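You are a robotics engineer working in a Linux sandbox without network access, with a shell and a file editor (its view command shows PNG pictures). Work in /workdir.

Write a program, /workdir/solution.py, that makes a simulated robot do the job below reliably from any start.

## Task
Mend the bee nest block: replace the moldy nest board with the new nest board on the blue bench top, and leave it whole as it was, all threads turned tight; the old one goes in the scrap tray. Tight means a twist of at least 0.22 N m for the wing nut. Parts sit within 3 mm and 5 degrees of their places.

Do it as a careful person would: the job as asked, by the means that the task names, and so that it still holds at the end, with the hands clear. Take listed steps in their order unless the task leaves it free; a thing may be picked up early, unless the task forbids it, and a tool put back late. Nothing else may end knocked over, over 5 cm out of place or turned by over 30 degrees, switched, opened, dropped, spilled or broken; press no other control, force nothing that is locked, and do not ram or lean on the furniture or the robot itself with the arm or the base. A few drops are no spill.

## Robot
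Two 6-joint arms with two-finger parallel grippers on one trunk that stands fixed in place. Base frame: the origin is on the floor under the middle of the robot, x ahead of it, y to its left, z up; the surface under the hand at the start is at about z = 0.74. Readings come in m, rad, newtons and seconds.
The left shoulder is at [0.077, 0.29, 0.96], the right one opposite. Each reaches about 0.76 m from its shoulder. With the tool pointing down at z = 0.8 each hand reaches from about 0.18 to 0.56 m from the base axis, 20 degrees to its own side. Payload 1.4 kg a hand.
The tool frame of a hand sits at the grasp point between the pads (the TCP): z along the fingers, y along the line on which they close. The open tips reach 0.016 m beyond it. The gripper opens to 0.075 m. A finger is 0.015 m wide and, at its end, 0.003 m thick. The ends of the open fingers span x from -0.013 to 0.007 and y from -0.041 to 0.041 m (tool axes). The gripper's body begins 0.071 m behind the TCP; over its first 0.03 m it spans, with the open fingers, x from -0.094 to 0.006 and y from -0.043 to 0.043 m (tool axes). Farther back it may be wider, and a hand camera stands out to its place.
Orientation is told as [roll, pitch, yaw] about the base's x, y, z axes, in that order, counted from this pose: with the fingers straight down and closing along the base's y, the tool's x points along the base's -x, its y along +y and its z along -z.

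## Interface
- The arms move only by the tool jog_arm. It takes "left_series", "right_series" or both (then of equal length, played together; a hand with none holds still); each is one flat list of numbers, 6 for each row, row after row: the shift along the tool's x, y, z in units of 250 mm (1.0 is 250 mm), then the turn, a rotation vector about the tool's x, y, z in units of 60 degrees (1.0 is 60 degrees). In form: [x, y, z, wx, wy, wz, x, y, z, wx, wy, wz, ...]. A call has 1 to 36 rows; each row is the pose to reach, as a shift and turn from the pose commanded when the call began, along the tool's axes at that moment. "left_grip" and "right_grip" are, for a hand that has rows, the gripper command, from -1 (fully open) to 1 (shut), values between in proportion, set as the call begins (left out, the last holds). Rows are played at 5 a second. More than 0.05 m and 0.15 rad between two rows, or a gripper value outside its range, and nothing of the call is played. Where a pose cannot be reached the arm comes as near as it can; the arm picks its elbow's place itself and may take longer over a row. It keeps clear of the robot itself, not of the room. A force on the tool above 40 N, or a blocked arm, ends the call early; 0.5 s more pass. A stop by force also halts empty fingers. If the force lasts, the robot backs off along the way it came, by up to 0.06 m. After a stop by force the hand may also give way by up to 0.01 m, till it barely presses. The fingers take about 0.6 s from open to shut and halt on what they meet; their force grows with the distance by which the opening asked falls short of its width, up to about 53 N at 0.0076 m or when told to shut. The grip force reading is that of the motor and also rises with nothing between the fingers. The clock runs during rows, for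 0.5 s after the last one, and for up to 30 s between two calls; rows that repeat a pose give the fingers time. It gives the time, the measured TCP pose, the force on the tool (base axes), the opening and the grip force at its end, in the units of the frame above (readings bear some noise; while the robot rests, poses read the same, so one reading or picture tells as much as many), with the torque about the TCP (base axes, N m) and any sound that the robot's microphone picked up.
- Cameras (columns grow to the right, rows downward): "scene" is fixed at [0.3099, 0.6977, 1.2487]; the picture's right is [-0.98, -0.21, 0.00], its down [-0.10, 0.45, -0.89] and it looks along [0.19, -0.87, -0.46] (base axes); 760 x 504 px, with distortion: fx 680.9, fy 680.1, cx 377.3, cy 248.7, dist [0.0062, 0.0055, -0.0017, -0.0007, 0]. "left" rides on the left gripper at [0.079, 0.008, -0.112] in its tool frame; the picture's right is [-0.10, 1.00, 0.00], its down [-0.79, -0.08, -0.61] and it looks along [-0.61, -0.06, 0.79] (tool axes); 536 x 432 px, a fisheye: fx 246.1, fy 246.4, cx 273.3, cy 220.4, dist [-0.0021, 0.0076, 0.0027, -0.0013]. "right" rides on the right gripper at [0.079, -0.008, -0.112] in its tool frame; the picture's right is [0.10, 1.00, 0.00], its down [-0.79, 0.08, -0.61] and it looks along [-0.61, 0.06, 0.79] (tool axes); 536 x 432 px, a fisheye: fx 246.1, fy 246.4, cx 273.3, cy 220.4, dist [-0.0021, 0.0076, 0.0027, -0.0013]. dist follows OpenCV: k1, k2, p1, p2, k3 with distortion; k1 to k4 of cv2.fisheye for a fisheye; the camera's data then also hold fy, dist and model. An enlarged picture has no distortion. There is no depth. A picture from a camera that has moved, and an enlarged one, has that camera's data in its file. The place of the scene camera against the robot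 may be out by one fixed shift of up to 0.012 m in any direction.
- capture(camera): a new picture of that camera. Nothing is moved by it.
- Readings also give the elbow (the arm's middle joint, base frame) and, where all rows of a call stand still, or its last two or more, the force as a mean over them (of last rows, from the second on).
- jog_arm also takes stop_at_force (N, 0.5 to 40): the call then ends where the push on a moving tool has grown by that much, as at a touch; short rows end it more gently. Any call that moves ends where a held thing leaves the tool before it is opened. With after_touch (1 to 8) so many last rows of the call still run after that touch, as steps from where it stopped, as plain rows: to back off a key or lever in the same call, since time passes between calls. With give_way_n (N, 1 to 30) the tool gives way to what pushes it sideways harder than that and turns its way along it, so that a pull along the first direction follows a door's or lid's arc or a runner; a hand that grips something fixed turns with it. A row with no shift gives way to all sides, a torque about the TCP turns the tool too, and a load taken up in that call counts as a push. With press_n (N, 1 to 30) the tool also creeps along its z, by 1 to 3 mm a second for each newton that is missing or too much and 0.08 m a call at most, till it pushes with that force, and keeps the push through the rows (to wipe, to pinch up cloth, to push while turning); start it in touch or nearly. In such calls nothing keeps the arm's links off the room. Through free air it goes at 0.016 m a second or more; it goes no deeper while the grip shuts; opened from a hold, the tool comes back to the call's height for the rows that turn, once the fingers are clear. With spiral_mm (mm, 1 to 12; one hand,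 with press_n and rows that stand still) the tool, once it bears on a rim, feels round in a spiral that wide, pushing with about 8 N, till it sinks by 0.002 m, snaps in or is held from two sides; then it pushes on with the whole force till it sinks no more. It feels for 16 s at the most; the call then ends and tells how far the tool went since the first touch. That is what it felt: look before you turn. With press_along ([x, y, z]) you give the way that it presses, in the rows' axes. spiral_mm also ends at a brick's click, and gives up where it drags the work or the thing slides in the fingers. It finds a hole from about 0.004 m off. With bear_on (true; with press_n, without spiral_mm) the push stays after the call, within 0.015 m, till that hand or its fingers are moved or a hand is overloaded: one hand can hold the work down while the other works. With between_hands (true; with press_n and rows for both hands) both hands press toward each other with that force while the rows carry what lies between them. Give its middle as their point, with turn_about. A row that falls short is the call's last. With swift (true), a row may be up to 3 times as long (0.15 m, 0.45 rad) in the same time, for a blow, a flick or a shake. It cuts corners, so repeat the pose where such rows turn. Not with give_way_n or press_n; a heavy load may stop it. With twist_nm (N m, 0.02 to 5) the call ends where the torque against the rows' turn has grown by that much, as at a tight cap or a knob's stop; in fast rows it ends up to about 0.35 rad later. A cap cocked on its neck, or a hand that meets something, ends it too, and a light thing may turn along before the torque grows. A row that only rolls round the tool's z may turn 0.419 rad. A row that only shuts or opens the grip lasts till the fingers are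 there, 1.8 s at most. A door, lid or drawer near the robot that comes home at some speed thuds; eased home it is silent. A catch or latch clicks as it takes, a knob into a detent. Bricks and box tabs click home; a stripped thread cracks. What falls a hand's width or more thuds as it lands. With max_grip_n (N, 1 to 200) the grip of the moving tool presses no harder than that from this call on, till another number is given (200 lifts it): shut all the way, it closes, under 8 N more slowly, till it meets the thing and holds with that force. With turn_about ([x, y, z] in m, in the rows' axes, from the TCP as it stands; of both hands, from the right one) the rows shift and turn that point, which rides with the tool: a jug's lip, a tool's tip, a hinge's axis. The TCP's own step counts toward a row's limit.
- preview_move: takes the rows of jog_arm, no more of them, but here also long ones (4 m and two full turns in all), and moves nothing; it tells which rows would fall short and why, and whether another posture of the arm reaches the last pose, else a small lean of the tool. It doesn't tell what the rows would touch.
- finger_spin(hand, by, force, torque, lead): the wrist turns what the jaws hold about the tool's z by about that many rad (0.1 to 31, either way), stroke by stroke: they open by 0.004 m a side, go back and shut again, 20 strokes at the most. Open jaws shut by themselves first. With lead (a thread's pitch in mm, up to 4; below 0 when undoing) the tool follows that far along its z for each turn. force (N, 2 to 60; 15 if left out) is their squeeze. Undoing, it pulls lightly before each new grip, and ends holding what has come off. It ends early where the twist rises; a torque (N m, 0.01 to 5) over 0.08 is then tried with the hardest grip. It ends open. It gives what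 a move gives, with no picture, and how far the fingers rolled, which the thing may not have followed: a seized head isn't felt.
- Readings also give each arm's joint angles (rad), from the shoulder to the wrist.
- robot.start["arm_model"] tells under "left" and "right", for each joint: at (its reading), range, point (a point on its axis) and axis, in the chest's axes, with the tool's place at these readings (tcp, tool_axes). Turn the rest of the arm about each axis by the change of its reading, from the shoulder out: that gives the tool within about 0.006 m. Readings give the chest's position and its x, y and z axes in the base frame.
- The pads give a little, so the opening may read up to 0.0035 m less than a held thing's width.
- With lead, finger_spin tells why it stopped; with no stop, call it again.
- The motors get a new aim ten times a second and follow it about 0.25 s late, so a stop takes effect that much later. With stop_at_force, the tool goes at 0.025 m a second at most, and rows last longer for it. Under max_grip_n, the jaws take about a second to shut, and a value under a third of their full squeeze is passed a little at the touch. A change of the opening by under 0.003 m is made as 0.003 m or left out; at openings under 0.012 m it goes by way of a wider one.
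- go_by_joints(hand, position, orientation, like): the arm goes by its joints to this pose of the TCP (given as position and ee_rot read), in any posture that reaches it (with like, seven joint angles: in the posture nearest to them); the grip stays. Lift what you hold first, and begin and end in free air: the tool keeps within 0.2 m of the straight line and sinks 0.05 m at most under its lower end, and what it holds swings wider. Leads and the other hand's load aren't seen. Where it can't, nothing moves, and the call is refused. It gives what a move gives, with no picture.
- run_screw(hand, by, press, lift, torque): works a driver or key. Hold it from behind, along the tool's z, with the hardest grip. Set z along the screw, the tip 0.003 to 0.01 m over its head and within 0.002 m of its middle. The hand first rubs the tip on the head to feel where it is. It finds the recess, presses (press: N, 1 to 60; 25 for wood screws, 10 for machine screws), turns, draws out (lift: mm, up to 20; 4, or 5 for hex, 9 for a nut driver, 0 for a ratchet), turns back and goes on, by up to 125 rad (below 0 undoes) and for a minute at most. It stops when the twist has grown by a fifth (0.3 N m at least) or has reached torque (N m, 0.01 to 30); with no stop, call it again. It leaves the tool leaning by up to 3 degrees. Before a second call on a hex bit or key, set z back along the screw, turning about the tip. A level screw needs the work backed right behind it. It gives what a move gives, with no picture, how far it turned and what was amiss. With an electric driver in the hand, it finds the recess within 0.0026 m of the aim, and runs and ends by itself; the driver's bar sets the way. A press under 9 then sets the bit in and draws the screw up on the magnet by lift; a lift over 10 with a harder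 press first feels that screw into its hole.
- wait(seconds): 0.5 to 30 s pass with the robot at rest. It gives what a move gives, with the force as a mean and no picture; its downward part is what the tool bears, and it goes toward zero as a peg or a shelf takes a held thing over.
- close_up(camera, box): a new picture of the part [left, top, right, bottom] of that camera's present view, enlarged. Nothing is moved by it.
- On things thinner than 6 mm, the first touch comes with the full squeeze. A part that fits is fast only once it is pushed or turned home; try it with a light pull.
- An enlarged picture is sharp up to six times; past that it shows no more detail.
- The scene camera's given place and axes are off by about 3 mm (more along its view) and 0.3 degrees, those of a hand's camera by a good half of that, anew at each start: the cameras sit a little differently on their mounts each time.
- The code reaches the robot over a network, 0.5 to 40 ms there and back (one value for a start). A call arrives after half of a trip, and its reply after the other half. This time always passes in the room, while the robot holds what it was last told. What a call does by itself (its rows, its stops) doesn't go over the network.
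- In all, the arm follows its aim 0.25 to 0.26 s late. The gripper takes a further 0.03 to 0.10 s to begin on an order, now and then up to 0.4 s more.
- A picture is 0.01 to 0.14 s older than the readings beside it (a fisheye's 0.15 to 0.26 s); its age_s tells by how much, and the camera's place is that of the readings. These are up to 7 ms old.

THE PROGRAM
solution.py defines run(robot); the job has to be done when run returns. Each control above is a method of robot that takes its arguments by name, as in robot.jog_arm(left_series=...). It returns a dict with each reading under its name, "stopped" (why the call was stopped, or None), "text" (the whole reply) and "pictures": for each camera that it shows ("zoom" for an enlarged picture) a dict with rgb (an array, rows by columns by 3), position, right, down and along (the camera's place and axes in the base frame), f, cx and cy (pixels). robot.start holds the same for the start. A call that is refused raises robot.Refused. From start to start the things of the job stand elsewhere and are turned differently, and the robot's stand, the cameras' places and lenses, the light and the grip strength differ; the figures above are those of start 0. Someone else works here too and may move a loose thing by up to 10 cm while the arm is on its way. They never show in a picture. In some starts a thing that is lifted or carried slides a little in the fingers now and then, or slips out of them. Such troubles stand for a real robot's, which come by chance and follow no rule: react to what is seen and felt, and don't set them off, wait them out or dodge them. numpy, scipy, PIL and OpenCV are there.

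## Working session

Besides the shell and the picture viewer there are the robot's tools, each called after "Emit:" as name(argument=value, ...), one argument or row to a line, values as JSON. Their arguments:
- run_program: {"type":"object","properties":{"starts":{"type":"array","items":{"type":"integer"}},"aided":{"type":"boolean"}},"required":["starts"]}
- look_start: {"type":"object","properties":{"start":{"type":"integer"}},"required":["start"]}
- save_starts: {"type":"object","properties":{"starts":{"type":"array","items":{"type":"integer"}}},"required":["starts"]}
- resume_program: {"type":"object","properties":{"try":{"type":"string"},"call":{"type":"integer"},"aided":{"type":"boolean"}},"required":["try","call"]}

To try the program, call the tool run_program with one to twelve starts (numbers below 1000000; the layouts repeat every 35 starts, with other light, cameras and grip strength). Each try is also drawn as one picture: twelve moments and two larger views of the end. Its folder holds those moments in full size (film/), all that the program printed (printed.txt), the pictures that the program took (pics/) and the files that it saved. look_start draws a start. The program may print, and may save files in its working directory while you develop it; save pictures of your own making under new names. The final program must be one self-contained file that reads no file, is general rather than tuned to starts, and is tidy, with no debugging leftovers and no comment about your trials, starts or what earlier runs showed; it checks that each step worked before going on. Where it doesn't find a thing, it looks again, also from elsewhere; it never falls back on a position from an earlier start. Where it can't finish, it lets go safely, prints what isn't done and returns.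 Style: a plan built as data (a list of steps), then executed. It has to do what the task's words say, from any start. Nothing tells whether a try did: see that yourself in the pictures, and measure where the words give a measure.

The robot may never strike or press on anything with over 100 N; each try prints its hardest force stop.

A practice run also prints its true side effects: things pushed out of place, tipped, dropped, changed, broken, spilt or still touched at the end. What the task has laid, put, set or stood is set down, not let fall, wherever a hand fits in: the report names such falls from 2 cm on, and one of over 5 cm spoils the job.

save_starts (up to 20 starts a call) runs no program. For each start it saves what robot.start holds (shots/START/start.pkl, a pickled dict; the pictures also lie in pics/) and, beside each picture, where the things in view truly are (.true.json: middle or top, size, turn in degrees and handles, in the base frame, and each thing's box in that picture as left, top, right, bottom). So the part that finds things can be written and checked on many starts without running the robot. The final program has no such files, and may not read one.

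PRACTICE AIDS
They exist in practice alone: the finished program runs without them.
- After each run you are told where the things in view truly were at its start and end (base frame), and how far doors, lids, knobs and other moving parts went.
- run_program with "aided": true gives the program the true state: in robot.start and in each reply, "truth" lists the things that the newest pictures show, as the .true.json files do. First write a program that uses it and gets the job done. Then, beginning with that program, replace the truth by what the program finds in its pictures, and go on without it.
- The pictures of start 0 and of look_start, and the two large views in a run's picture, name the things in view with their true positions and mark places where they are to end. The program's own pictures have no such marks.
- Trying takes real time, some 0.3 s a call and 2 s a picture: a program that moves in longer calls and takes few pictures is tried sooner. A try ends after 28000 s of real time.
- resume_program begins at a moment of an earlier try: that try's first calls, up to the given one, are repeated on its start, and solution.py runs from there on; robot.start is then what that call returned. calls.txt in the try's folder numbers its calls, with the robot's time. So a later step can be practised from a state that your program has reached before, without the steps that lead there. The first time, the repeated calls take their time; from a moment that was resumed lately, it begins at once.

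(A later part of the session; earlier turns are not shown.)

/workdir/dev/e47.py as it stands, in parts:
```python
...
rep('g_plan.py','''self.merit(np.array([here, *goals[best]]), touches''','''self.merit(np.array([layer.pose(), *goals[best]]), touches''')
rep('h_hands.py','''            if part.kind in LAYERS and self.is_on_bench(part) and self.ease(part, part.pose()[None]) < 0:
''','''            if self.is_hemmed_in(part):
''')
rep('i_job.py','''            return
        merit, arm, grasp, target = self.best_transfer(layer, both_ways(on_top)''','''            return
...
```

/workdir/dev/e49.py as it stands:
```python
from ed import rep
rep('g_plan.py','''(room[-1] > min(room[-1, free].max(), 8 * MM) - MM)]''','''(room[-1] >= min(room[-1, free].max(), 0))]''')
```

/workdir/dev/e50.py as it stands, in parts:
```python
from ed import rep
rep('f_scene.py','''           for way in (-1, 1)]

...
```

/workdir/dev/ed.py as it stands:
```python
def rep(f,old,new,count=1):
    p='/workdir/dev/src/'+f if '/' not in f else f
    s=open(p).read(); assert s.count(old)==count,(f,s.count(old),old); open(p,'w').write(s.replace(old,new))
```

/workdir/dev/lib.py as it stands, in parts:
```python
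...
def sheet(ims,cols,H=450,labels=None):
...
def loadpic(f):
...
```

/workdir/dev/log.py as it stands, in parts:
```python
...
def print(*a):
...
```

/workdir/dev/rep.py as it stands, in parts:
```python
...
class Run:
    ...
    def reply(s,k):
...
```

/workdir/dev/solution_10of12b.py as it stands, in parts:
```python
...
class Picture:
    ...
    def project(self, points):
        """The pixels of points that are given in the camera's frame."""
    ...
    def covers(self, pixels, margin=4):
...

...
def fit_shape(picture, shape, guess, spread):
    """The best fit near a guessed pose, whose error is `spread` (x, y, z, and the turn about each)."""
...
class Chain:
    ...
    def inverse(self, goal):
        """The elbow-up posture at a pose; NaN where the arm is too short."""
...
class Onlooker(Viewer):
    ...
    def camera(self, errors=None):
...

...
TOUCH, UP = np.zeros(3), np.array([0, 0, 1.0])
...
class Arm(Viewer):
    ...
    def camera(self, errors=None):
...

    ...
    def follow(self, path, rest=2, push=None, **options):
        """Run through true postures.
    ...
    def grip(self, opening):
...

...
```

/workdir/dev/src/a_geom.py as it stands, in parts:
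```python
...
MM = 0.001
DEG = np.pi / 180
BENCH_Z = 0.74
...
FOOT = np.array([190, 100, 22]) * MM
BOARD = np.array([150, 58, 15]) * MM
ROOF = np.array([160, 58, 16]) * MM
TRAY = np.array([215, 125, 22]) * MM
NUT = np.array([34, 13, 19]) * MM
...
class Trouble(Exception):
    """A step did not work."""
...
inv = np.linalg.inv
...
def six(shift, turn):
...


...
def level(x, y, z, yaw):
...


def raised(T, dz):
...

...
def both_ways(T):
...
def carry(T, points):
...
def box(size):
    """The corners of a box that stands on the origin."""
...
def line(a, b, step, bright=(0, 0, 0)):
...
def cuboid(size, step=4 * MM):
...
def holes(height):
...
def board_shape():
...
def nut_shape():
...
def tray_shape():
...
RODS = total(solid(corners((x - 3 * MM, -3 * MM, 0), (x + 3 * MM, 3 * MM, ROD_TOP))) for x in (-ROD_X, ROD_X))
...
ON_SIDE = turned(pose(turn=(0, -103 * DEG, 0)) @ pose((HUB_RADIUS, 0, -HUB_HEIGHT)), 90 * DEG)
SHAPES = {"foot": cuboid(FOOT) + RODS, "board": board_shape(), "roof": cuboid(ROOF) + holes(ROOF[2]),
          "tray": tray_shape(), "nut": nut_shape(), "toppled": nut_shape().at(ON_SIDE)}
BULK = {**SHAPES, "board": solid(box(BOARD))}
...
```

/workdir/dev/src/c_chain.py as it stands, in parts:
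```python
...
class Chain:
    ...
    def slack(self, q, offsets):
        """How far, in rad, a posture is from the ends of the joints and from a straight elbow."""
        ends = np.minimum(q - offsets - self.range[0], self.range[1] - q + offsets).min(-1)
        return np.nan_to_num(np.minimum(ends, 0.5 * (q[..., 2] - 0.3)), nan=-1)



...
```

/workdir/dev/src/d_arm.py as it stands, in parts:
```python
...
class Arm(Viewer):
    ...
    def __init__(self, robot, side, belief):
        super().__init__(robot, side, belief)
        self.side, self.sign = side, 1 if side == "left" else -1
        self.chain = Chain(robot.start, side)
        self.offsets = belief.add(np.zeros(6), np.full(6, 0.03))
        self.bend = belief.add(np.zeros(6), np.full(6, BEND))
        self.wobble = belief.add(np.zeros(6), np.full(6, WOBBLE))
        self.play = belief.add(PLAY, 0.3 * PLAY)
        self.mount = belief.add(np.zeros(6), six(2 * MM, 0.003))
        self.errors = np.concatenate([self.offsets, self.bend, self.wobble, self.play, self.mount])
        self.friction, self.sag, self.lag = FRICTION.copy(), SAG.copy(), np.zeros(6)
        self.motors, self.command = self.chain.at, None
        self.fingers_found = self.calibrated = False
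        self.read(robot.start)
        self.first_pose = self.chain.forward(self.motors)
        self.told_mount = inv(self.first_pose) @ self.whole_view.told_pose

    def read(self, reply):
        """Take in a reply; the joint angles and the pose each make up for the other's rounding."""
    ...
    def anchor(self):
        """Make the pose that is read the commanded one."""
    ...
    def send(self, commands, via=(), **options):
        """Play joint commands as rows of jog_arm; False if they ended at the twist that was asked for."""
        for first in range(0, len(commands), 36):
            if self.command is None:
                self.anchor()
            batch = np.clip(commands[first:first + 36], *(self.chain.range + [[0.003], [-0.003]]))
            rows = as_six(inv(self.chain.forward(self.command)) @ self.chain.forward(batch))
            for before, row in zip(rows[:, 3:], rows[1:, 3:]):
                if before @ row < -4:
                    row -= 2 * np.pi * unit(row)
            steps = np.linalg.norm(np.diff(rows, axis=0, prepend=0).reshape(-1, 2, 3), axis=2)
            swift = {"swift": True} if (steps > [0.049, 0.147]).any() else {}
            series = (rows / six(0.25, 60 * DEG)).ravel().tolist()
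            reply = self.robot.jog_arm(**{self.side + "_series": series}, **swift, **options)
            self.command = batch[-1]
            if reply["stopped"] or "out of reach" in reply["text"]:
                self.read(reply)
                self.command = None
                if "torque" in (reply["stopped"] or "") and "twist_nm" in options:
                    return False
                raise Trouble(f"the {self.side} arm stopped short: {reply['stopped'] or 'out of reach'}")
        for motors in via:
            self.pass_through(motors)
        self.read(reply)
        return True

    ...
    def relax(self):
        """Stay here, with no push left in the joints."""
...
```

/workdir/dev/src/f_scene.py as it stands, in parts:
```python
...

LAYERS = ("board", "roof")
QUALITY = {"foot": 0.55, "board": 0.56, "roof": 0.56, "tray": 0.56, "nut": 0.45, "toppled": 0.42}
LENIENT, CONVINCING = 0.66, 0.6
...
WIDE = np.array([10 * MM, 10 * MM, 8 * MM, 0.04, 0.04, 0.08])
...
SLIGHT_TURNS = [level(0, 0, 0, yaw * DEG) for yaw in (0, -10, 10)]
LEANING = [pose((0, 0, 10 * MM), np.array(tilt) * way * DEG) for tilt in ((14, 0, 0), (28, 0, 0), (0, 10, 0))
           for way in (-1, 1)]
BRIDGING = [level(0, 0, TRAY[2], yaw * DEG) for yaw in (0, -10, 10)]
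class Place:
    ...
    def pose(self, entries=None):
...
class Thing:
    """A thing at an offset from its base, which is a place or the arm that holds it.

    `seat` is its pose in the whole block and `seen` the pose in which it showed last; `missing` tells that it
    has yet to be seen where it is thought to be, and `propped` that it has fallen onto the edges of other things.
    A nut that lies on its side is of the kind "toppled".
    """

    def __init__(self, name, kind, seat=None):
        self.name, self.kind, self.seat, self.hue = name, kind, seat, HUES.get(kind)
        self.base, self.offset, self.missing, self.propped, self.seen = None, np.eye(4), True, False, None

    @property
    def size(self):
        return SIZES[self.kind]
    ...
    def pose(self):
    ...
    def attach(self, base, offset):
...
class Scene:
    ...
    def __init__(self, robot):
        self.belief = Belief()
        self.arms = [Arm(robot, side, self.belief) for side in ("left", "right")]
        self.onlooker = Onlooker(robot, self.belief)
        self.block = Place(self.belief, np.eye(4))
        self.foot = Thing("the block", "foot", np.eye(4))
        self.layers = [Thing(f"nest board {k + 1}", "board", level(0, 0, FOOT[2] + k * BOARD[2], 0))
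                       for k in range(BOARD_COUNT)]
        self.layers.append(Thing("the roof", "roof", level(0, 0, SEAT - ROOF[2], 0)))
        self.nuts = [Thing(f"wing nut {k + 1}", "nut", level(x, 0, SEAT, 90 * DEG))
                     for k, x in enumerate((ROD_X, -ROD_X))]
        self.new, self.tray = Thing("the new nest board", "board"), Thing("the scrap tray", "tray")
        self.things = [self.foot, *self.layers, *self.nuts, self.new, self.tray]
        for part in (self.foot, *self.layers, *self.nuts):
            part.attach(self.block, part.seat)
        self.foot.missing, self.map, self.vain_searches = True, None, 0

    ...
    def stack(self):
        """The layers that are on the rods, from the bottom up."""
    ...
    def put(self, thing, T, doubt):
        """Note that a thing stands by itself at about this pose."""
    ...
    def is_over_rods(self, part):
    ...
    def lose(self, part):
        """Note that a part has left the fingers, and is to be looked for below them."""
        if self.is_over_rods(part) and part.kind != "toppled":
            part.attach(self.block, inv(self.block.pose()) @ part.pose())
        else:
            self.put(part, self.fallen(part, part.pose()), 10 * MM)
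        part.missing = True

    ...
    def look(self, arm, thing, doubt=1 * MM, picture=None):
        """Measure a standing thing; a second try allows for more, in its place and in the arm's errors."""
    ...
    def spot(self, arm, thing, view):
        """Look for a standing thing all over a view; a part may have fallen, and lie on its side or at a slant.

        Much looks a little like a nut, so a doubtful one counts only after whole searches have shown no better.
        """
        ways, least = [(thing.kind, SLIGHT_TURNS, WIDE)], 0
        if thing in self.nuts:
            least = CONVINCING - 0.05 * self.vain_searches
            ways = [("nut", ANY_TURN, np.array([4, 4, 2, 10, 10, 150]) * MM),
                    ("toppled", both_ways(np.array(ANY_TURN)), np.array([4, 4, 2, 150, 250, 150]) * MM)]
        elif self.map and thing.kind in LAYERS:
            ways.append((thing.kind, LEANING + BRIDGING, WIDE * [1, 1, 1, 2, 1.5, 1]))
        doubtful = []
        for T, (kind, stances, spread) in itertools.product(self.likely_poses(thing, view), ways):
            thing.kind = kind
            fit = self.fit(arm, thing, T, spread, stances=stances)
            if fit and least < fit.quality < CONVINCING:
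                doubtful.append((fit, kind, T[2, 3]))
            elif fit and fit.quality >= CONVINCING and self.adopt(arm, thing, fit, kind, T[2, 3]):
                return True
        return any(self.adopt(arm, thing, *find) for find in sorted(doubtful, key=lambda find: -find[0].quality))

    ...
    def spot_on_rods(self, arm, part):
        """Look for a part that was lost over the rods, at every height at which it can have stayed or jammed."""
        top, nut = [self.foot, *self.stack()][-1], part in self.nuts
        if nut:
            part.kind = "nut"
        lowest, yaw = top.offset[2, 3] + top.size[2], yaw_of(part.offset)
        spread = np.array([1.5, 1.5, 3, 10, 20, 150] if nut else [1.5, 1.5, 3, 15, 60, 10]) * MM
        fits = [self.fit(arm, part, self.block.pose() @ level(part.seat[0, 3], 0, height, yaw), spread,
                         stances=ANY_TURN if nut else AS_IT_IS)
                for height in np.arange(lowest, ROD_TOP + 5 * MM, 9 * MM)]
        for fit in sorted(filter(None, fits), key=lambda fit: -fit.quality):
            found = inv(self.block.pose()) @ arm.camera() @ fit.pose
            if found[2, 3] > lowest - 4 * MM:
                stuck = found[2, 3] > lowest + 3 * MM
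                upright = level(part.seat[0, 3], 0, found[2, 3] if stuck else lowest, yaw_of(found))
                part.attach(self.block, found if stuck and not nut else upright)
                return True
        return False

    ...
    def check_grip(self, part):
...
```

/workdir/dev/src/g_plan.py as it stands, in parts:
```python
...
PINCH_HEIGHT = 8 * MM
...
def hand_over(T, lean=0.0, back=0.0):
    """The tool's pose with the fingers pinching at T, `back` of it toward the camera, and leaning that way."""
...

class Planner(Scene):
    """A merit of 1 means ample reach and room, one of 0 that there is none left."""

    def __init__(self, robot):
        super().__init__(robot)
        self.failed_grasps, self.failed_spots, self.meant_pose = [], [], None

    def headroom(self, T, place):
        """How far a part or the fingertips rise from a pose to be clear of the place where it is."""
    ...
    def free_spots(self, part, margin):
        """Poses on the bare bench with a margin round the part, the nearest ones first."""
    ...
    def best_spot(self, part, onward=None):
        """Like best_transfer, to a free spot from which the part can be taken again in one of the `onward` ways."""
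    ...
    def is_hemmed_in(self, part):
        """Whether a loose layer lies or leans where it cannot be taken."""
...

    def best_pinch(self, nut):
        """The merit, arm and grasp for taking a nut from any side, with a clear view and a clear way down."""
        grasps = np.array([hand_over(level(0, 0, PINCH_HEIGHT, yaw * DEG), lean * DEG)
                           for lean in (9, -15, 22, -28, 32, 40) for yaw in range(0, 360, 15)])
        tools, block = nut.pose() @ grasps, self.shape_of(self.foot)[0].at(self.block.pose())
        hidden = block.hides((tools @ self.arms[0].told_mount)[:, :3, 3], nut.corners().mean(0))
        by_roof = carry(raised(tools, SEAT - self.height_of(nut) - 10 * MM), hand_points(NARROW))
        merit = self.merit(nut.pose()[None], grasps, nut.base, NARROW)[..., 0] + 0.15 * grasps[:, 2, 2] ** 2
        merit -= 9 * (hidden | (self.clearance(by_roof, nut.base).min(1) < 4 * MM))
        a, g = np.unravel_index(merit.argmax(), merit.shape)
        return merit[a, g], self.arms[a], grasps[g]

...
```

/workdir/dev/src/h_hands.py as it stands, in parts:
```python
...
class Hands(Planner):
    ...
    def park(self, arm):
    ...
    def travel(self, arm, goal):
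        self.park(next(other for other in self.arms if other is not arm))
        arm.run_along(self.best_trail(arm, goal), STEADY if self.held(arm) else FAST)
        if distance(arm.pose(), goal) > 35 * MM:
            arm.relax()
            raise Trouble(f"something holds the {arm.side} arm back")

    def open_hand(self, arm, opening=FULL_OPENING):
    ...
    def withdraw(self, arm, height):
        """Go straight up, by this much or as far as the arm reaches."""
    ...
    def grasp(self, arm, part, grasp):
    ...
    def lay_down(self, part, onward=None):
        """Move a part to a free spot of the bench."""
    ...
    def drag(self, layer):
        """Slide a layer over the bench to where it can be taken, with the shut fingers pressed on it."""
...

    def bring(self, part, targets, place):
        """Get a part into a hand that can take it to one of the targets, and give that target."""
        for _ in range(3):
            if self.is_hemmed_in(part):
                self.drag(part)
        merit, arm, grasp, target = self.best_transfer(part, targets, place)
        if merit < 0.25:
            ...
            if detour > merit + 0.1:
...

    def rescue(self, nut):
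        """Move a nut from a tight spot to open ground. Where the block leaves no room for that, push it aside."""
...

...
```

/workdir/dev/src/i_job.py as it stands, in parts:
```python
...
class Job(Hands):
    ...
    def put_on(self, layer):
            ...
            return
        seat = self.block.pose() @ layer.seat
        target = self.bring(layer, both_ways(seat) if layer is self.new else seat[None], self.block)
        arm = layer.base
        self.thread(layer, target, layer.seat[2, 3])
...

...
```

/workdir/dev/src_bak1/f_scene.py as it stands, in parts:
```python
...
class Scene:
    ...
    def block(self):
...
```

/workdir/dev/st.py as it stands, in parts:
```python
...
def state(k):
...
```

```bash
cd /workdir/dev; cat > e51.py <<'E'
from ed import rep
rep('d_arm.py','''        self.motors, self.command = self.chain.at, None
''','''        self.motors, self.command, self.partner = self.chain.at, None, None
''')
rep('d_arm.py','''            if reply["stopped"] or "out of reach" in reply["text"]:
''','''            if reply["stopped"] and f"{self.partner.side} hand" in reply["stopped"]:
                self.partner.read(reply)
                self.partner.command = None
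            if reply["stopped"] or "out of reach" in reply["text"]:
''')
rep('f_scene.py','''        self.onlooker = Onlooker''','''        self.arms[0].partner, self.arms[1].partner = self.arms[::-1]
        self.onlooker = Onlooker''')
rep('h_hands.py','''        self.park(next(other for other in self.arms if other is not arm))
''','''        self.park(arm.partner)
''')
rep('h_hands.py','''            arm.relax()
            raise Trouble(f"something holds''','''            arm.anchor()
            raise Trouble(f"something holds''')
rep('c_chain.py','''        return np.nan_to_num(np.minimum(ends, 0.5 * (q[..., 2] - 0.3)), nan=-1)''','''        elbow = np.minimum(0.5 * (q[..., 2] - 0.3), 2 * (q[..., 2] - offsets[2] - 0.34))
        return np.nan_to_num(np.minimum(ends, elbow), nan=-1)''')
E
python3 e51.py; cat > q7.py <<'E'
from lib import *
import sys
FL=cuboid(BOARD)+holes(BOARD[2])
def go(run,T,lo,hi,n):
    out=[];ims=[]
    for f in sorted(glob.glob(f'/workdir/runs/{run}/pics/*_zoom.png'),key=lambda f:int(os.path.basename(f).split('_')[0])):
        k=int(os.path.basename(f).split('_')[0])
        if not lo<=k<=hi: continue
        P=loadpic(f); G=inv(P.told_pose)@T; u=P.project(carry(G,box(BOARD)))
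        if P.covers(u).sum()<6 or np.ptp(u,axis=0).max()<.4*P.rgb.shape[0]: continue
        r=[]
        for sh in (SHAPES['board'],FL):
            F=[fit_shape(P,sh,G@s,WIDE*[1.5,1.5,1.5,1,1,1]) for s in SLIGHT_TURNS[:1]]; r.append(max([x.quality for x in F if x],default=0))
        print(k,'d %.2f'%np.linalg.norm(G[:3,3]),np.round(r,2),end=' | '); ims.append(cv2.imread(f)); out.append(k)
        if len(out)>=n: break
    print(); return ims,out
a,la=go('051_start264',level(.548,-.035,BENCH_Z,(159+90)*DEG),480,640,10)
b,lb=go('051_start264',level(.39,.189,BENCH_Z,120*DEG),0,460,5)
c,lc=go('051_start263',level(.458,.361,BENCH_Z,98*DEG),0,460,5)
sheet(a+b+c,7,H=200,labels=la+lb+lc)
E
python3 q7.py; sed -n 10,30p src/a_geom.py
```

```text
480 d 0.55 [0.37 0.74] | 515 d 0.52 [0.39 0.78] | 516 d 0.52 [0.39 0.78] | 517 d 0.52 [0.39 0.79] | 518 d 0.52 [0.39 0.79] | 530 d 0.55 [0.35 0.72] | 531 d 0.55 [0.35 0.72] | 532 d 0.55 [0.35 0.72] | 533 d 0.55 [0.35 0.72] | 551 d 0.52 [0.4  0.81] | 
9 d 0.40 [0.81 0.69] | 368 d 0.20 [0.84 0.66] | 370 d 0.18 [0.84 0.66] | 372 d 0.16 [0.85 0.68] | 377 d 0.19 [0.15 0.42] | 
9 d 0.48 [0.8  0.64] | 368 d 0.20 [0.84 0.65] | 370 d 0.18 [0.84 0.67] | 372 d 0.16 [0.86 0.71] | 376 d 0.19 [0.07 0.26] | 
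MM = 0.001
DEG = np.pi / 180

BENCH_Z = 0.74
ROBOT_STAND = np.array([0.33, 2.0, 0.86])
FOOT = np.array([190, 100, 22]) * MM
BOARD = np.array([150, 58, 15]) * MM
ROOF = np.array([160, 58, 16]) * MM
TRAY = np.array([215, 125, 22]) * MM
NUT = np.array([34, 13, 19]) * MM
SIZES = {"foot": FOOT, "board": BOARD, "roof": ROOF, "tray": TRAY, "nut": NUT, "toppled": NUT[[2, 0, 1]]}
TRAY_FLOOR = 4 * MM
BOARD_COUNT = 5
RIBS = np.array([[-29, -25.5], [-17.75, -14.25], [-6.5, 6.5], [14.25, 17.75], [25.5, 29]]) * MM
GROOVE_FLOOR = 7 * MM
ROD_X = 58 * MM
ROD_TOP = 129 * MM
HOLE_RADIUS = 3.3 * MM
SEAT = FOOT[2] + BOARD_COUNT * BOARD[2] + ROOF[2]
HUB_RADIUS = 6.5 * MM
HUB_HEIGHT = 9 * MM
```

View /workdir/dev/v.png

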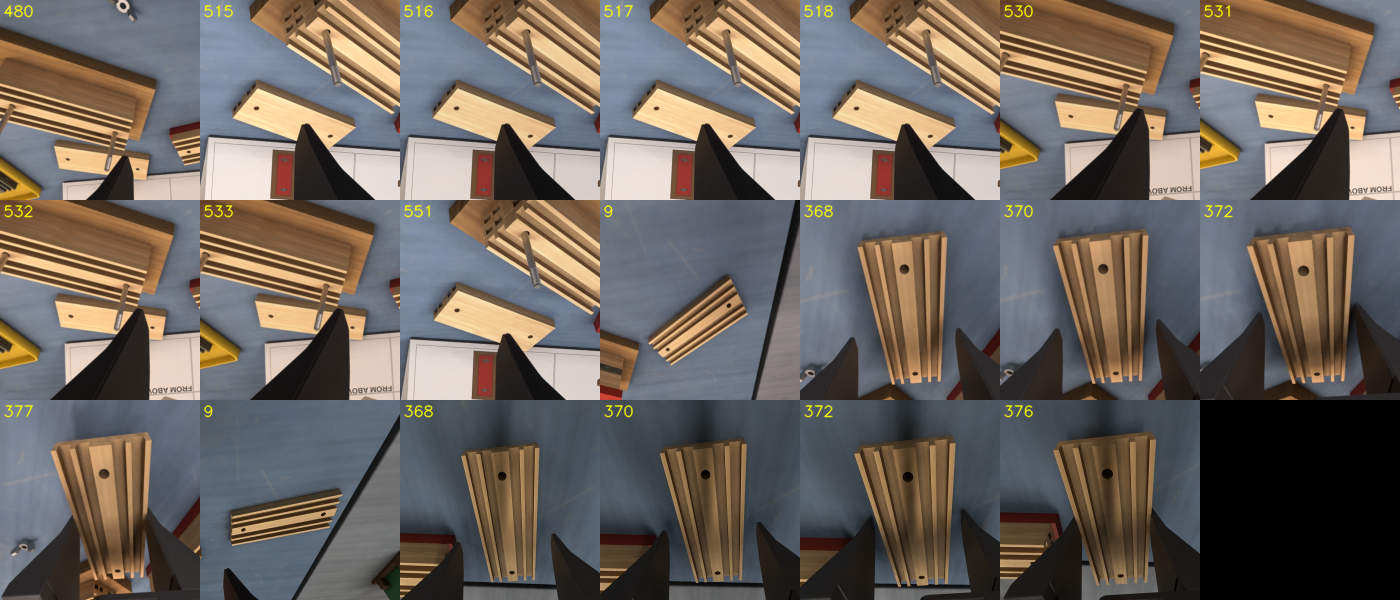

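```bash
cd /workdir/dev; rm -rf src_bak13b; cp -r src src_bak13b; cat > e52.py <<'E'
from ed import rep
rep('a_geom.py','''SIZES = {"foot": FOOT, "board": BOARD, "roof": ROOF, "tray": TRAY, "nut": NUT, "toppled": NUT[[2, 0, 1]]}''',
'''SIZES = {"foot": FOOT, "board": BOARD, "flipped": BOARD, "roof": ROOF, "tray": TRAY, "nut": NUT,
         "toppled": NUT[[2, 0, 1]]}''')
rep('a_geom.py','''SHAPES = {"foot": cuboid(FOOT) + RODS, "board": board_shape(), "roof": cuboid(ROOF) + holes(ROOF[2]),
          "tray": tray_shape(), "nut": nut_shape(), "toppled": nut_shape().at(ON_SIDE)}''',
'''SHAPES = {"foot": cuboid(FOOT) + RODS, "roof": cuboid(ROOF) + holes(ROOF[2]), "tray": tray_shape(),
          "board": board_shape(), "flipped": cuboid(BOARD) + holes(BOARD[2]),
          "nut": nut_shape(), "toppled": nut_shape().at(ON_SIDE)}''')
rep('f_scene.py','''LAYERS = ("board", "roof")
QUALITY = {"foot": 0.55, "board": 0.56, "roof"''','''LAYERS = ("board", "flipped", "roof")
UPRIGHT = {"flipped": "board", "toppled": "nut"}
QUALITY = {"foot": 0.55, "board": 0.56, "flipped": 0.6, "roof"''')
rep('f_scene.py','''    A nut that lies on its side is of the kind "toppled".
''','''    A nut that lies on its side is of the kind "toppled", a nest board with its grooves down of the kind "flipped".
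''')
rep('f_scene.py','''        if self.is_over_rods(part) and part.kind != "toppled":''','''        if self.is_over_rods(part) and part.kind not in UPRIGHT:''')
rep('f_scene.py','''a part may have fallen, and lie on its side or at a slant.''','''a part may have fallen, and lie any way up or at a slant.''')
rep('f_scene.py','''        ways, least = [(thing.kind, SLIGHT_TURNS, WIDE)], 0
''','''        upright = UPRIGHT.get(thing.kind, thing.kind)
        ways, least = [(upright, SLIGHT_TURNS, WIDE)], 0
''')
rep('f_scene.py','''            ways.append((thing.kind, LEANING + BRIDGING, WIDE * [1, 1, 1, 2, 1.5, 1]))
''','''            ways.append((upright, LEANING + BRIDGING, WIDE * [1, 1, 1, 2, 1.5, 1]))
            if upright == "board":
                ways += [("flipped", stances, spread) for _, stances, spread in ways]
''')
rep('f_scene.py','''            fit = self.fit(arm, thing, T, spread, stances=stances)
''','''            fit = self.fit(arm, thing, T, spread, stances=stances)
            if fit and kind == "flipped":  # the outline is the same either way up, so look for grooves in it
                thing.kind = upright
                grooved = self.fit(arm, thing, arm.camera() @ fit.pose, six(2 * MM, 0.02))
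                fit, kind = (grooved, upright) if grooved else (fit, kind)
''')
rep('f_scene.py','''        if nut:
            part.kind = "nut"
        lowest''','''        part.kind = UPRIGHT.get(part.kind, part.kind)
        lowest''')
rep('g_plan.py','''class Planner(Scene):''','''def ways_to_turn_over():
    """Grasps at either end of a flipped board and, for each, the tool's arc over the spot where it is to lie."""
    pinch, steepest = 62 * MM, 68 * DEG
    hinge = pose((BOARD[0] / 2, 0, 0))
    points = [carry(hinge @ pose(turn=(0, slant, 0)) @ inv(hinge), [(-pinch, 0, BOARD[2] - PINCH_HEIGHT)])[0]
              for slant in np.linspace(steepest, 0, 25)]
    grasps, arcs = [], []
    for end, flip, lean in itertools.product((0, np.pi), (0, np.pi), np.array([30, 20]) * DEG):
        grasps.append(level(0, 0, 0, end) @ hand_over(level(pinch, 0, PINCH_HEIGHT, flip), -np.cos(flip) * lean))
        leans = np.cos(flip) * np.linspace(np.pi - steepest - lean, 12 * DEG, len(points))
        arcs.append([hand_over(level(*point, flip), now) for point, now in zip(points, leans)])
    return np.array(grasps), np.array(arcs)


class Planner(Scene):''')
rep('g_plan.py','''    def best_pinch(self, nut):''','''    def spots_to_turn_over(self, board, arcs):
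        """For each arm and arc, the best free spot for it and the merit of that."""
        spots = self.free_spots(board, 25 * MM)
        spots = both_ways(spots[np.random.default_rng(0).permutation(len(spots))[:50]])
        merit = np.stack([self.merit(spots, arc[::6]).min(1) for arc in arcs], 1)
        return spots[merit.argmax(2)], merit.max(2)

    def best_pinch(self, nut):''')
rep('h_hands.py','''    def rescue(self, nut):''','''    def turn_over(self, board):
        """Lay a flipped board on its other face.

        Held by one end, it is tilted past upright, set on its far end and lowered, pivoting in a light grip.
        """
        grasps, arcs = ways_to_turn_over()
        for last_try in (False, True):
            self.slide_free(board)
            spots, at_end = self.spots_to_turn_over(board, arcs)
            merit = np.minimum(self.merit(board.pose()[None], grasps, board.base)[..., 0], at_end)
            if board.base not in self.arms and merit.max() > 0.2:
                break
            if last_try:
                raise Trouble(f"no hand can turn {board.name} over")
            self.lay_down(board, (grasps, at_end, np.zeros(len(grasps))))
        a, g = np.unravel_index(merit.argmax(), merit.shape)
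        arm, arc = self.arms[a], spots[a, g] @ arcs[g]
        self.grasp(arm, board, grasps[g])
        board.attach(arm, inv(grasps[g]))
        self.withdraw(arm, 35 * MM)
        self.travel(arm, raised(arc[0], 25 * MM))
        arm.line(raised(arc[0], -3 * MM), push=TOUCH)
        self.check_grip(board)
        board.kind = "board"
        self.put(board, spots[a, g], 10 * MM)
        arm.grip(BOARD[1] - 2 * MM)
        arm.follow(arm.chain.inverse(raised(arc, -2 * MM)), push=-2 * UP)
        arm.relax()
        self.open_hand(arm)
        self.withdraw(arm, 50 * MM)
        self.look(arm, board, 5 * MM)

    def rescue(self, nut):''')
rep('h_hands.py','''    def bring(self, part, targets, place):
        """Get a part into a hand that can take it to one of the targets, and give that target."""
        for _ in range(3):
            if self.is_hemmed_in(part):
                self.drag(part)
''','''    def slide_free(self, part):
        for _ in range(3):
            if self.is_hemmed_in(part):
                self.drag(part)

    def bring(self, part, targets, place):
        """Get a part into a hand that can take it to one of the targets, and give that target."""
        self.slide_free(part)
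''')
rep('i_job.py','''            return
        seat = self.block.pose() @ layer.seat
''','''            return
        if layer.kind == "flipped":
            self.turn_over(layer)
        seat = self.block.pose() @ layer.seat
''')
E
python3 e52.py; awk 'length>120' src/*.py; grep -n "def raised" -A6 src/a_geom.py; grep -n "def both_ways" -A5 src/a_geom.py; cat > q8.py <<'E'
from st import *
np.set_printoptions(precision=2,suppress=True)
G,A=ways_to_turn_over()
OVER=pose((0,0,BOARD[2]),(0,np.pi,0)); h=pose((BOARD[0]/2,0,0))
print([np.abs(h@pose(turn=(0,68*DEG,0))@inv(h)@OVER@G[g]-A[g][0]).max().round(4) for g in range(4)])
for k in (19,16,22,3,7):
    try: j=state(k)
    except Exception: continue
    b=j.new; b.kind='flipped'; t=time.time()
    spots,at=j.spots_to_turn_over(b,A); src=j.merit(b.pose()[None],G,b.base)[...,0]
    print(k,'%.1fs'%(time.time()-t),'\nend',at[:,:4].ravel(),'\nsrc',src.ravel())
    m=np.minimum(src,at)
    if m.max()<.2:
        r=j.best_spot(b,(G,at,np.zeros(8))); print(' via',r[0],r[3][:2,3]); j.put(b,r[3],0); spots,at=j.spots_to_turn_over(b,A); m=np.minimum(j.merit(b.pose()[None],G,b.base)[...,0],at)
    a,g=np.unravel_index(m.argmax(),m.shape); q=j.arms[a].chain.inverse(spots[a,g]@A[g])
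    print(' merit',m.max(),a,g,spots[a,g][:2,3],'q0',q[0],'max step',np.abs(np.diff(q,axis=0)).max(0))
E
python3 q8.py
```

```text
80:def raised(T, dz):
81-    return pose((0, 0, dz)) @ T
82-
83-
84-def turned(T, yaw):
85-    return T @ level(0, 0, 0, yaw)
86-
88:def both_ways(T):
89-    return np.stack([T, turned(T, np.pi)], -3).reshape(-1, 4, 4)
90-
91-
92-def distance(A, B):
93-    return np.linalg.norm(A[..., :3, 3] - B[..., :3, 3], axis=-1)
[np.float64(0.0), np.float64(0.0), np.float64(0.0), np.float64(0.0)]
16 1.0s 
end [ 1.   -0.16  1.   -1.   -1.   -1.   -1.   -1.  ] 
src [-1. -1. -1. -1. -1. -1.  1.  1. -1. -1. -1. -1. -1. -1. -1. -1.]
 merit 1.0 0 6 [0.34 0.36] q0 [ 0.34  0.88  2.09  1.05  2.92 -0.69] max step [0.03 0.05 0.02 0.06 0.05 0.08]
22 0.9s 
end [ 0.63 -0.53  0.07 -1.    1.    0.5  -1.   -1.  ] 
src [-1.   -1.   -1.   -1.   -1.   -1.    0.81  1.   -1.   -1.   -1.   -1.   -1.   -1.    0.81  0.47]
 via 0.858826481943715 [0.42 0.2 ]
 merit 0.8796575819113974 1 4 [ 0.64 -0.36] q0 [-0.24  0.84  1.79 -0.9   0.99 -0.09] max step [0.01 0.09 0.15 0.1  0.03 0.03]
3 1.0s 
end [ 1.    0.5   0.55 -1.    1.    0.5  -1.   -1.  ] 
src [-1. -1. -1. -1. -1. -1.  1.  1. -1. -1. -1. -1. -1. -1. -1. -1.]
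 merit 0.5481696385529818 0 6 [0.42 0.34] q0 [-0.55  0.82  2.02  0.45  0.14  1.42] max step [0.02 0.02 0.02 0.1  0.05 0.07]
7 1.0s 
end [ 1.   -1.   -1.   -1.    1.    0.5  -0.88 -1.  ] 
src [ 0.75  1.   -1.   -1.    0.38  0.53  0.48  0.7  -1.   -1.   -1.   -1.   -1.   -1.    0.48  0.7 ]
 merit 0.7493111613923902 0 0 [0.28 0.08] q0 [ 0.32  0.27  2.65 -0.59  0.2  -0.75] max step [0.03 0.05 0.05 0.29 0.05 0.19]
```

```bash
cd /workdir/dev; ls; wc -l src/*.py; cat x14.py; cat log.py
```

```text
a.py
an1.py
an10.py
an11.py
an2.py
an3.py
an4.py
an5.py
an6.py
an7.py
an8.py
an9.py
b1.py
b2.py
b3.py
b3_0.txt
b3_1.txt
c1.py
c2.py
c3.py
c4.py
c5.py
c6.py
chk.py
d1.txt
dump.py
e1.py
e2.py
e3.py
e38.py
e39.py
e4.py
e40.py
e44.py
e45.py
e46.py
e47.py
e48.py
e49.py
e5.py
e50.py
e51.py
e52.py
e6.py
ed.py
err.pkl
kin.py
lib.py
log.py
m.png
m0.png
m12.png
m24.png
mk.py
mm.py
mont.py
n1.py
n2.py
n3.py
n4.py
n5.py
n6.py
n7.py
o0.txt
p1.py
plot.py
q1.py
q2.py
q3.py
q4.py
q5.py
q6.py
q7.py
q8.py
r1.py
r2.py
r3.py
r4.py
r5.py
r6.py
r7.py
rep.py
s1.py
s2.py
scene_tiles.png
sh.py
solution_10of12.py
solution_10of12b.py
solution_12of12.py
solution_35of36.py
solution_v10.py
solution_v11.py
solution_v12.py
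solution_v13.py
src
src_bak1
src_bak10
src_bak11
src_bak12
src_bak13
src_bak13a
src_bak13b
src_bak2
src_bak3
src_bak4
src_bak5
src_bak6
src_bak7
src_bak8
src_bak9
st.py
states
t1.py
t187.py
t2.py
t3.py
t4.py
t44.py
t5.py
t6.py
t_scene.py
tab.py
v.png
vis0.py
x1.py
x10.py
x11.py
x12.py
x13.py
x14.py
x2.py
x3.py
x4.py
x5.py
x6.py
x7.py
x8.py
x9.py
xlib.py
   281 src/a_geom.py
   144 src/b_vision.py
   109 src/c_chain.py
   255 src/d_arm.py
   123 src/e_bench.py
   364 src/f_scene.py
   266 src/g_plan.py
   476 src/h_hands.py
   299 src/i_job.py
  2317 total
# ---- practice only: let the new board fall beside the block or on the tray's rim, then lay it aside
def _drop(job,rng,done,k):
    if done: return
    b=job.new; B=job.block.pose(); Y=job.tray.pose(); c=[]
    for _ in range(60):
        s=rng.choice([-1,1])
        if k%3==0: T=B@level(rng.uniform(-.05,.05),s*rng.uniform(.068,.085),.085,rng.uniform(-8,8)*DEG)
        elif k%3==1: T=Y@level(rng.uniform(-.04,.04),s*(job.tray.size[1]/2+rng.uniform(.01,.05)),.07,(90+rng.uniform(-40,40))*DEG)
        else: T=B@level(s*rng.uniform(.125,.15),rng.uniform(-.05,.05),.08,rng.uniform(-50,50)*DEG)
        P=carry(T,footprint(BOARD)); 
        if k%3==0: T=raised(T,.05)
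        if on_grid(job.map.room,T[None,:3,3]).min()>.0 and job.map.gap(P).min()>.02 and job.clearance(carry(T,footprint(BOARD)),b.base).min()>.004: c.append(T)
    if not c: done.append(0); return L('NO DROP')
    try: T=job.bring(b,both_ways(np.array(c[:8])),None)
    except Trouble as e:
        if 'no hand can take' in str(e): done.append(0); return L('NO DROP')
        raise
    arm=b.base; job.travel(arm,T@inv(b.offset)); done.append(1); L('DROP',k%3,_fmt(inv(B)@b.pose()))
    arm.grip(FULL_OPENING); job.lose(b); raise Trouble('dropped')
def _run(robot):
    job=Job(robot); rng=np.random.default_rng(int(robot.start['left_position'][0]*1e5))
    if not execute(job,first_steps(job)): return
    execute(job,[('near',job.bring_block_near)])
    for k in range(4):
        if not execute(job,[('drop %d'%k,_drop,job,rng,[],k+1),('aside %d'%k,job.lay_aside,job.new,None)]): break
    execute(job,last_steps(job)[1:],False)
ATTEMPTS=10
# ---- development logging (never part of the final program)
import sys, pickle, time, traceback, builtins
np.set_printoptions(precision=1,suppress=True,linewidth=220)
_G={'photos':[],'t':0.0,'n':0,'replies':[],'f':None,'truth':{},'t0':time.time(),'job':None}
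def L(*a):
    if _G['f'] is None: _G['f']=open(_G.get('logname','log.txt'),'w')
    builtins.print('%4d %6.1f'%(_G['n'],_G['t']),*a,file=_G['f'],flush=True)
def print(*a):
    L('##',*a)
    e=sys.exc_info()[1]
    if e is not None and not isinstance(e,Trouble): L('EXC',traceback.format_exc()[-900:])
    if str(a[0]).startswith(('not done','end','CRASH','The nest')): builtins.print('%d %.0fs'%(_G['n'],_G['t']),*a)
    if not _G.get('replay'): pickle.dump(_G['replies'],open('replies.pkl','wb')); pickle.dump(_G['photos'],open('photos.pkl','wb'))
class _Rec:
    def __init__(s,r): s.r=r; s.Refused=r.Refused; s.start=r.start; _G['replies'].append(('start',{},r.start))
    def __getattr__(s,name):
        def call(**k):
            try: rep=getattr(s.r,name)(**k)
            except s.r.Refused as e:
                _G['replies'].append((name,k,str(e))); L('REFUSED',name,e); raise
            _G['n']+=1; _G['t']=rep.get('t',_G['t'])
            slim={a:b for a,b in rep.items() if a!='pictures'}
            slim['pictures']={c:{**{a:b for a,b in p.items() if a!='rgb'},'sum':int(np.asarray(p['rgb'],np.int64).sum())} for c,p in rep.get('pictures',{}).items()}
            _G['replies'].append((name,k,slim))
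            if rep.get('truth'): _G['truth']=rep['truth']
            if rep.get('stopped'): L('STOP',rep['stopped'][:150])
            for l in rep.get('text','').split('\n'):
                if any(w in l for w in('sound','hear','thud','click','crack')): L('SOUND',l[:150])
            return rep
        return call
def _fmt(T): return '(%.1f %.1f %.1f | %.1f t%.1f)'%(*(T[:3,3]*1e3),yaw_of(T)/DEG,tilt_of(T)/DEG)
def _true(thing):
    key={'foot':'foot','board':'nest board','roof':'roof','nut':'wing nut','toppled':'wing nut','tray':'scrap tray'}[thing.kind]
    if thing.base is None: return ''
    c=carry(thing.pose(),[[0,0,(ROD_TOP if thing.kind=='foot' else thing.size[2])/2]])[0]
    T=[t for t in _G['truth'] if key in t['name'] and 'centre' in t]
    if not T: return ''
    t=min(T,key=lambda t:np.linalg.norm(t['centre']-c))
    return 'TRUE d%s yaw %.0f tilt %s'%((t['centre']-c)*1e3,wrap((t['yaw']+(0 if thing.kind=='nut' else 90))*DEG-yaw_of(thing.pose()),np.pi)/DEG,t['tilt'])
def _wrap(cls,name,after=None,before=None):
    f=getattr(cls,name)
    def g(s,*a,**k):
        x=before(s,*a,**k) if before else None
        r=f(s,*a,**k)
        if after: after(s,r,x,*a,**k)
        return r
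    setattr(cls,name,g)
_fs=fit_shape
def fit_shape(picture,shape,guess,spread):
    r=_fs(picture,shape,guess,spread); _G.setdefault('fits',[]).append((r,picture,shape,guess)); return r
def _fit_after(s,r,x,arm,thing,T,spread,*a,**k):
    F=[f for f in _G['fits'] if f[0]]; b=max(F,key=lambda f:f[0].quality,default=None)
    L('   fit',thing.name+'~'*(thing.kind=='toppled'),arm.name[0],*(('q %.2f'%b[0].quality,'d',as_six(inv(b[3])@b[0].pose)*1e3,'sd',np.sqrt(np.diag(b[0].covariance))*1e3) if b else ['none']),'' if r else 'FAILED')
    if 'hook' in _G: _G['hook'](s,arm,thing,T,spread,b,r)
_wrap(Scene,'fit',_fit_after,lambda s,*a,**k:_G.__setitem__('fits',[]))
_wrap(Scene,'learn',lambda s,r,x,arm,thing,fit:L('   learn',_fmt(thing.pose()),_true(thing),'' if r else 'REJECTED'))
_wrap(Scene,'gauge_held',lambda s,r,x,p,*a:L('  held',p.name,'moved',as_six(inv(x)@p.offset)*1e3,'w %.1f'%(p.base.opening*1e3),_fmt(p.pose()),_true(p)),lambda s,p,*a:p.offset)
_wrap(Scene,'gauge_nut',lambda s,r,x,arm,n,**k:L('  nut rise %.2f'%((n.offset[2,3]-SEAT)*1e3),'yaw %.0f'%(yaw_of(n.pose())/DEG),_true(n)))
_wrap(Scene,'shades',lambda s,r,x,arm:L('shades',np.round(r*100)))
_wrap(Arm,'find_fingers',lambda s,r,x:L('fingers',s.side,r,s.belief.mean[s.mount]*1e3))
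_wrap(Arm,'line',lambda s,r,x,goal,*a,**k:L('    line',s.side[0],'go',x,'err',twist(goal,s.pose())*1e3),lambda s,goal,*a,**k:twist(s.pose(),goal)[:3]*1e3)
_wrap(Arm,'dip',lambda s,r,x,d:L('    dip %.1f went'%(d*1e3),twist(x,s.pose())*1e3),lambda s,d:s.pose())
_wrap(Arm,'grip',lambda s,r,x,o:L('    grip %.0f -> %.1f'%(o*1e3,s.opening*1e3),'F',_G['replies'][-1][2].get(s.side+'_gripper_force'),'moved',twist(x,s.pose())*1e3),lambda s,o:s.pose())
_wrap(Hands,'travel',lambda s,r,x,arm,goal:L('  travel',arm.side[0],_fmt(arm.pose()),'err',twist(goal,arm.pose())*1e3))
def _lu(s,r,x,p,aim):
    arm=p.base; land=inv(s.block.pose())@arm.chain.forward(arm.dipped(r))@p.offset
    L('  line_up calls',_G['n']-x,'drop %.1f'%(r*1e3),'aim',aim*1e3,'landing',_fmt(land))
_wrap(Hands,'line_up',_lu,lambda s,*a:_G['n'])
_wrap(Planner,'best_transfer',lambda s,r,x,p,*a,**k:L(' transfer',p.name,'%.2f'%r[0],*((r[1].side,'grasp',_fmt(r[2]),_fmt(r[3])) if r[1] else ())))
_wrap(Planner,'best_spot',lambda s,r,x,p,*a,**k:L(' spot',p.name,'%.2f'%r[0],r[1].side,'grasp',_fmt(r[2]),_fmt(r[3])))
_wrap(Planner,'best_pinch',lambda s,r,x,n:L(' pinch',n.name,'%.2f'%r[0],r[1].side,'grasp',_fmt(r[2]),_fmt(n.pose())))
_wrap(Planner,'best_work_pose',lambda s,r,x,*a:L(' work pose',_fmt(s.block.pose()),_fmt(r),'%.2f'%s.work_merit(r)))
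_wrap(Wrench,'turn',lambda s,r,x,h,pace,push,**k:L('  turn %.0f -> %.0f'%(x/DEG,s.heading()/DEG),'push',push,'T %.2f'%s.arm.twist,'w %.1f'%(s.arm.opening*1e3),'err',twist(s.tool(s.heading(),s.rise()),s.arm.pose())*1e3,'' if r else 'TWIST'),lambda s,*a,**k:s.heading())
_wrap(Wrench,'comes_free',lambda s,r,x:L('  free?',r,'%.1f'%((s.arm.pose()[2,3]-x)*1e3)),lambda s:s.arm.pose()[2,3])
def _photo(s,r,x,*a,**k):
    j=_G['job']; _G['photos'].append(dict(k=len(_G['replies'])-1,side=s.name,camera=s.camera(),tool=s.pose(),opening=s.opening,whole=not a,things={t.name:(t.kind,t.pose(),t.base is j.block,t.base in j.arms) for t in j.known()}))
_wrap(Arm,'photo',_photo)
_wrap(Scene,'spot',lambda s,r,x,arm,t,v:L(' spot?',t.name,arm.side,r,_fmt(t.pose()) if r else '',_true(t) if r else ''))
_wrap(Scene,'spot_on_rods',lambda s,r,x,arm,t:L(' on rods?',t.name,r,_fmt(t.pose()),_true(t)))
_wrap(Scene,'lose',lambda s,r,x,t:L(' lose',t.name,_fmt(x),'->',_fmt(t.pose()),'block' if t.base is s.block else ''),lambda s,t:t.pose())
_wrap(Job,'__init__',lambda s,r,x,robot:_G.__setitem__('job',s))
_run=run
def run(robot):
    try: _run(_Rec(robot))
    except Exception:
        print('CRASH',traceback.format_exc()[-700:])
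    print('end real %.0f s'%(time.time()-_G['t0']))
```

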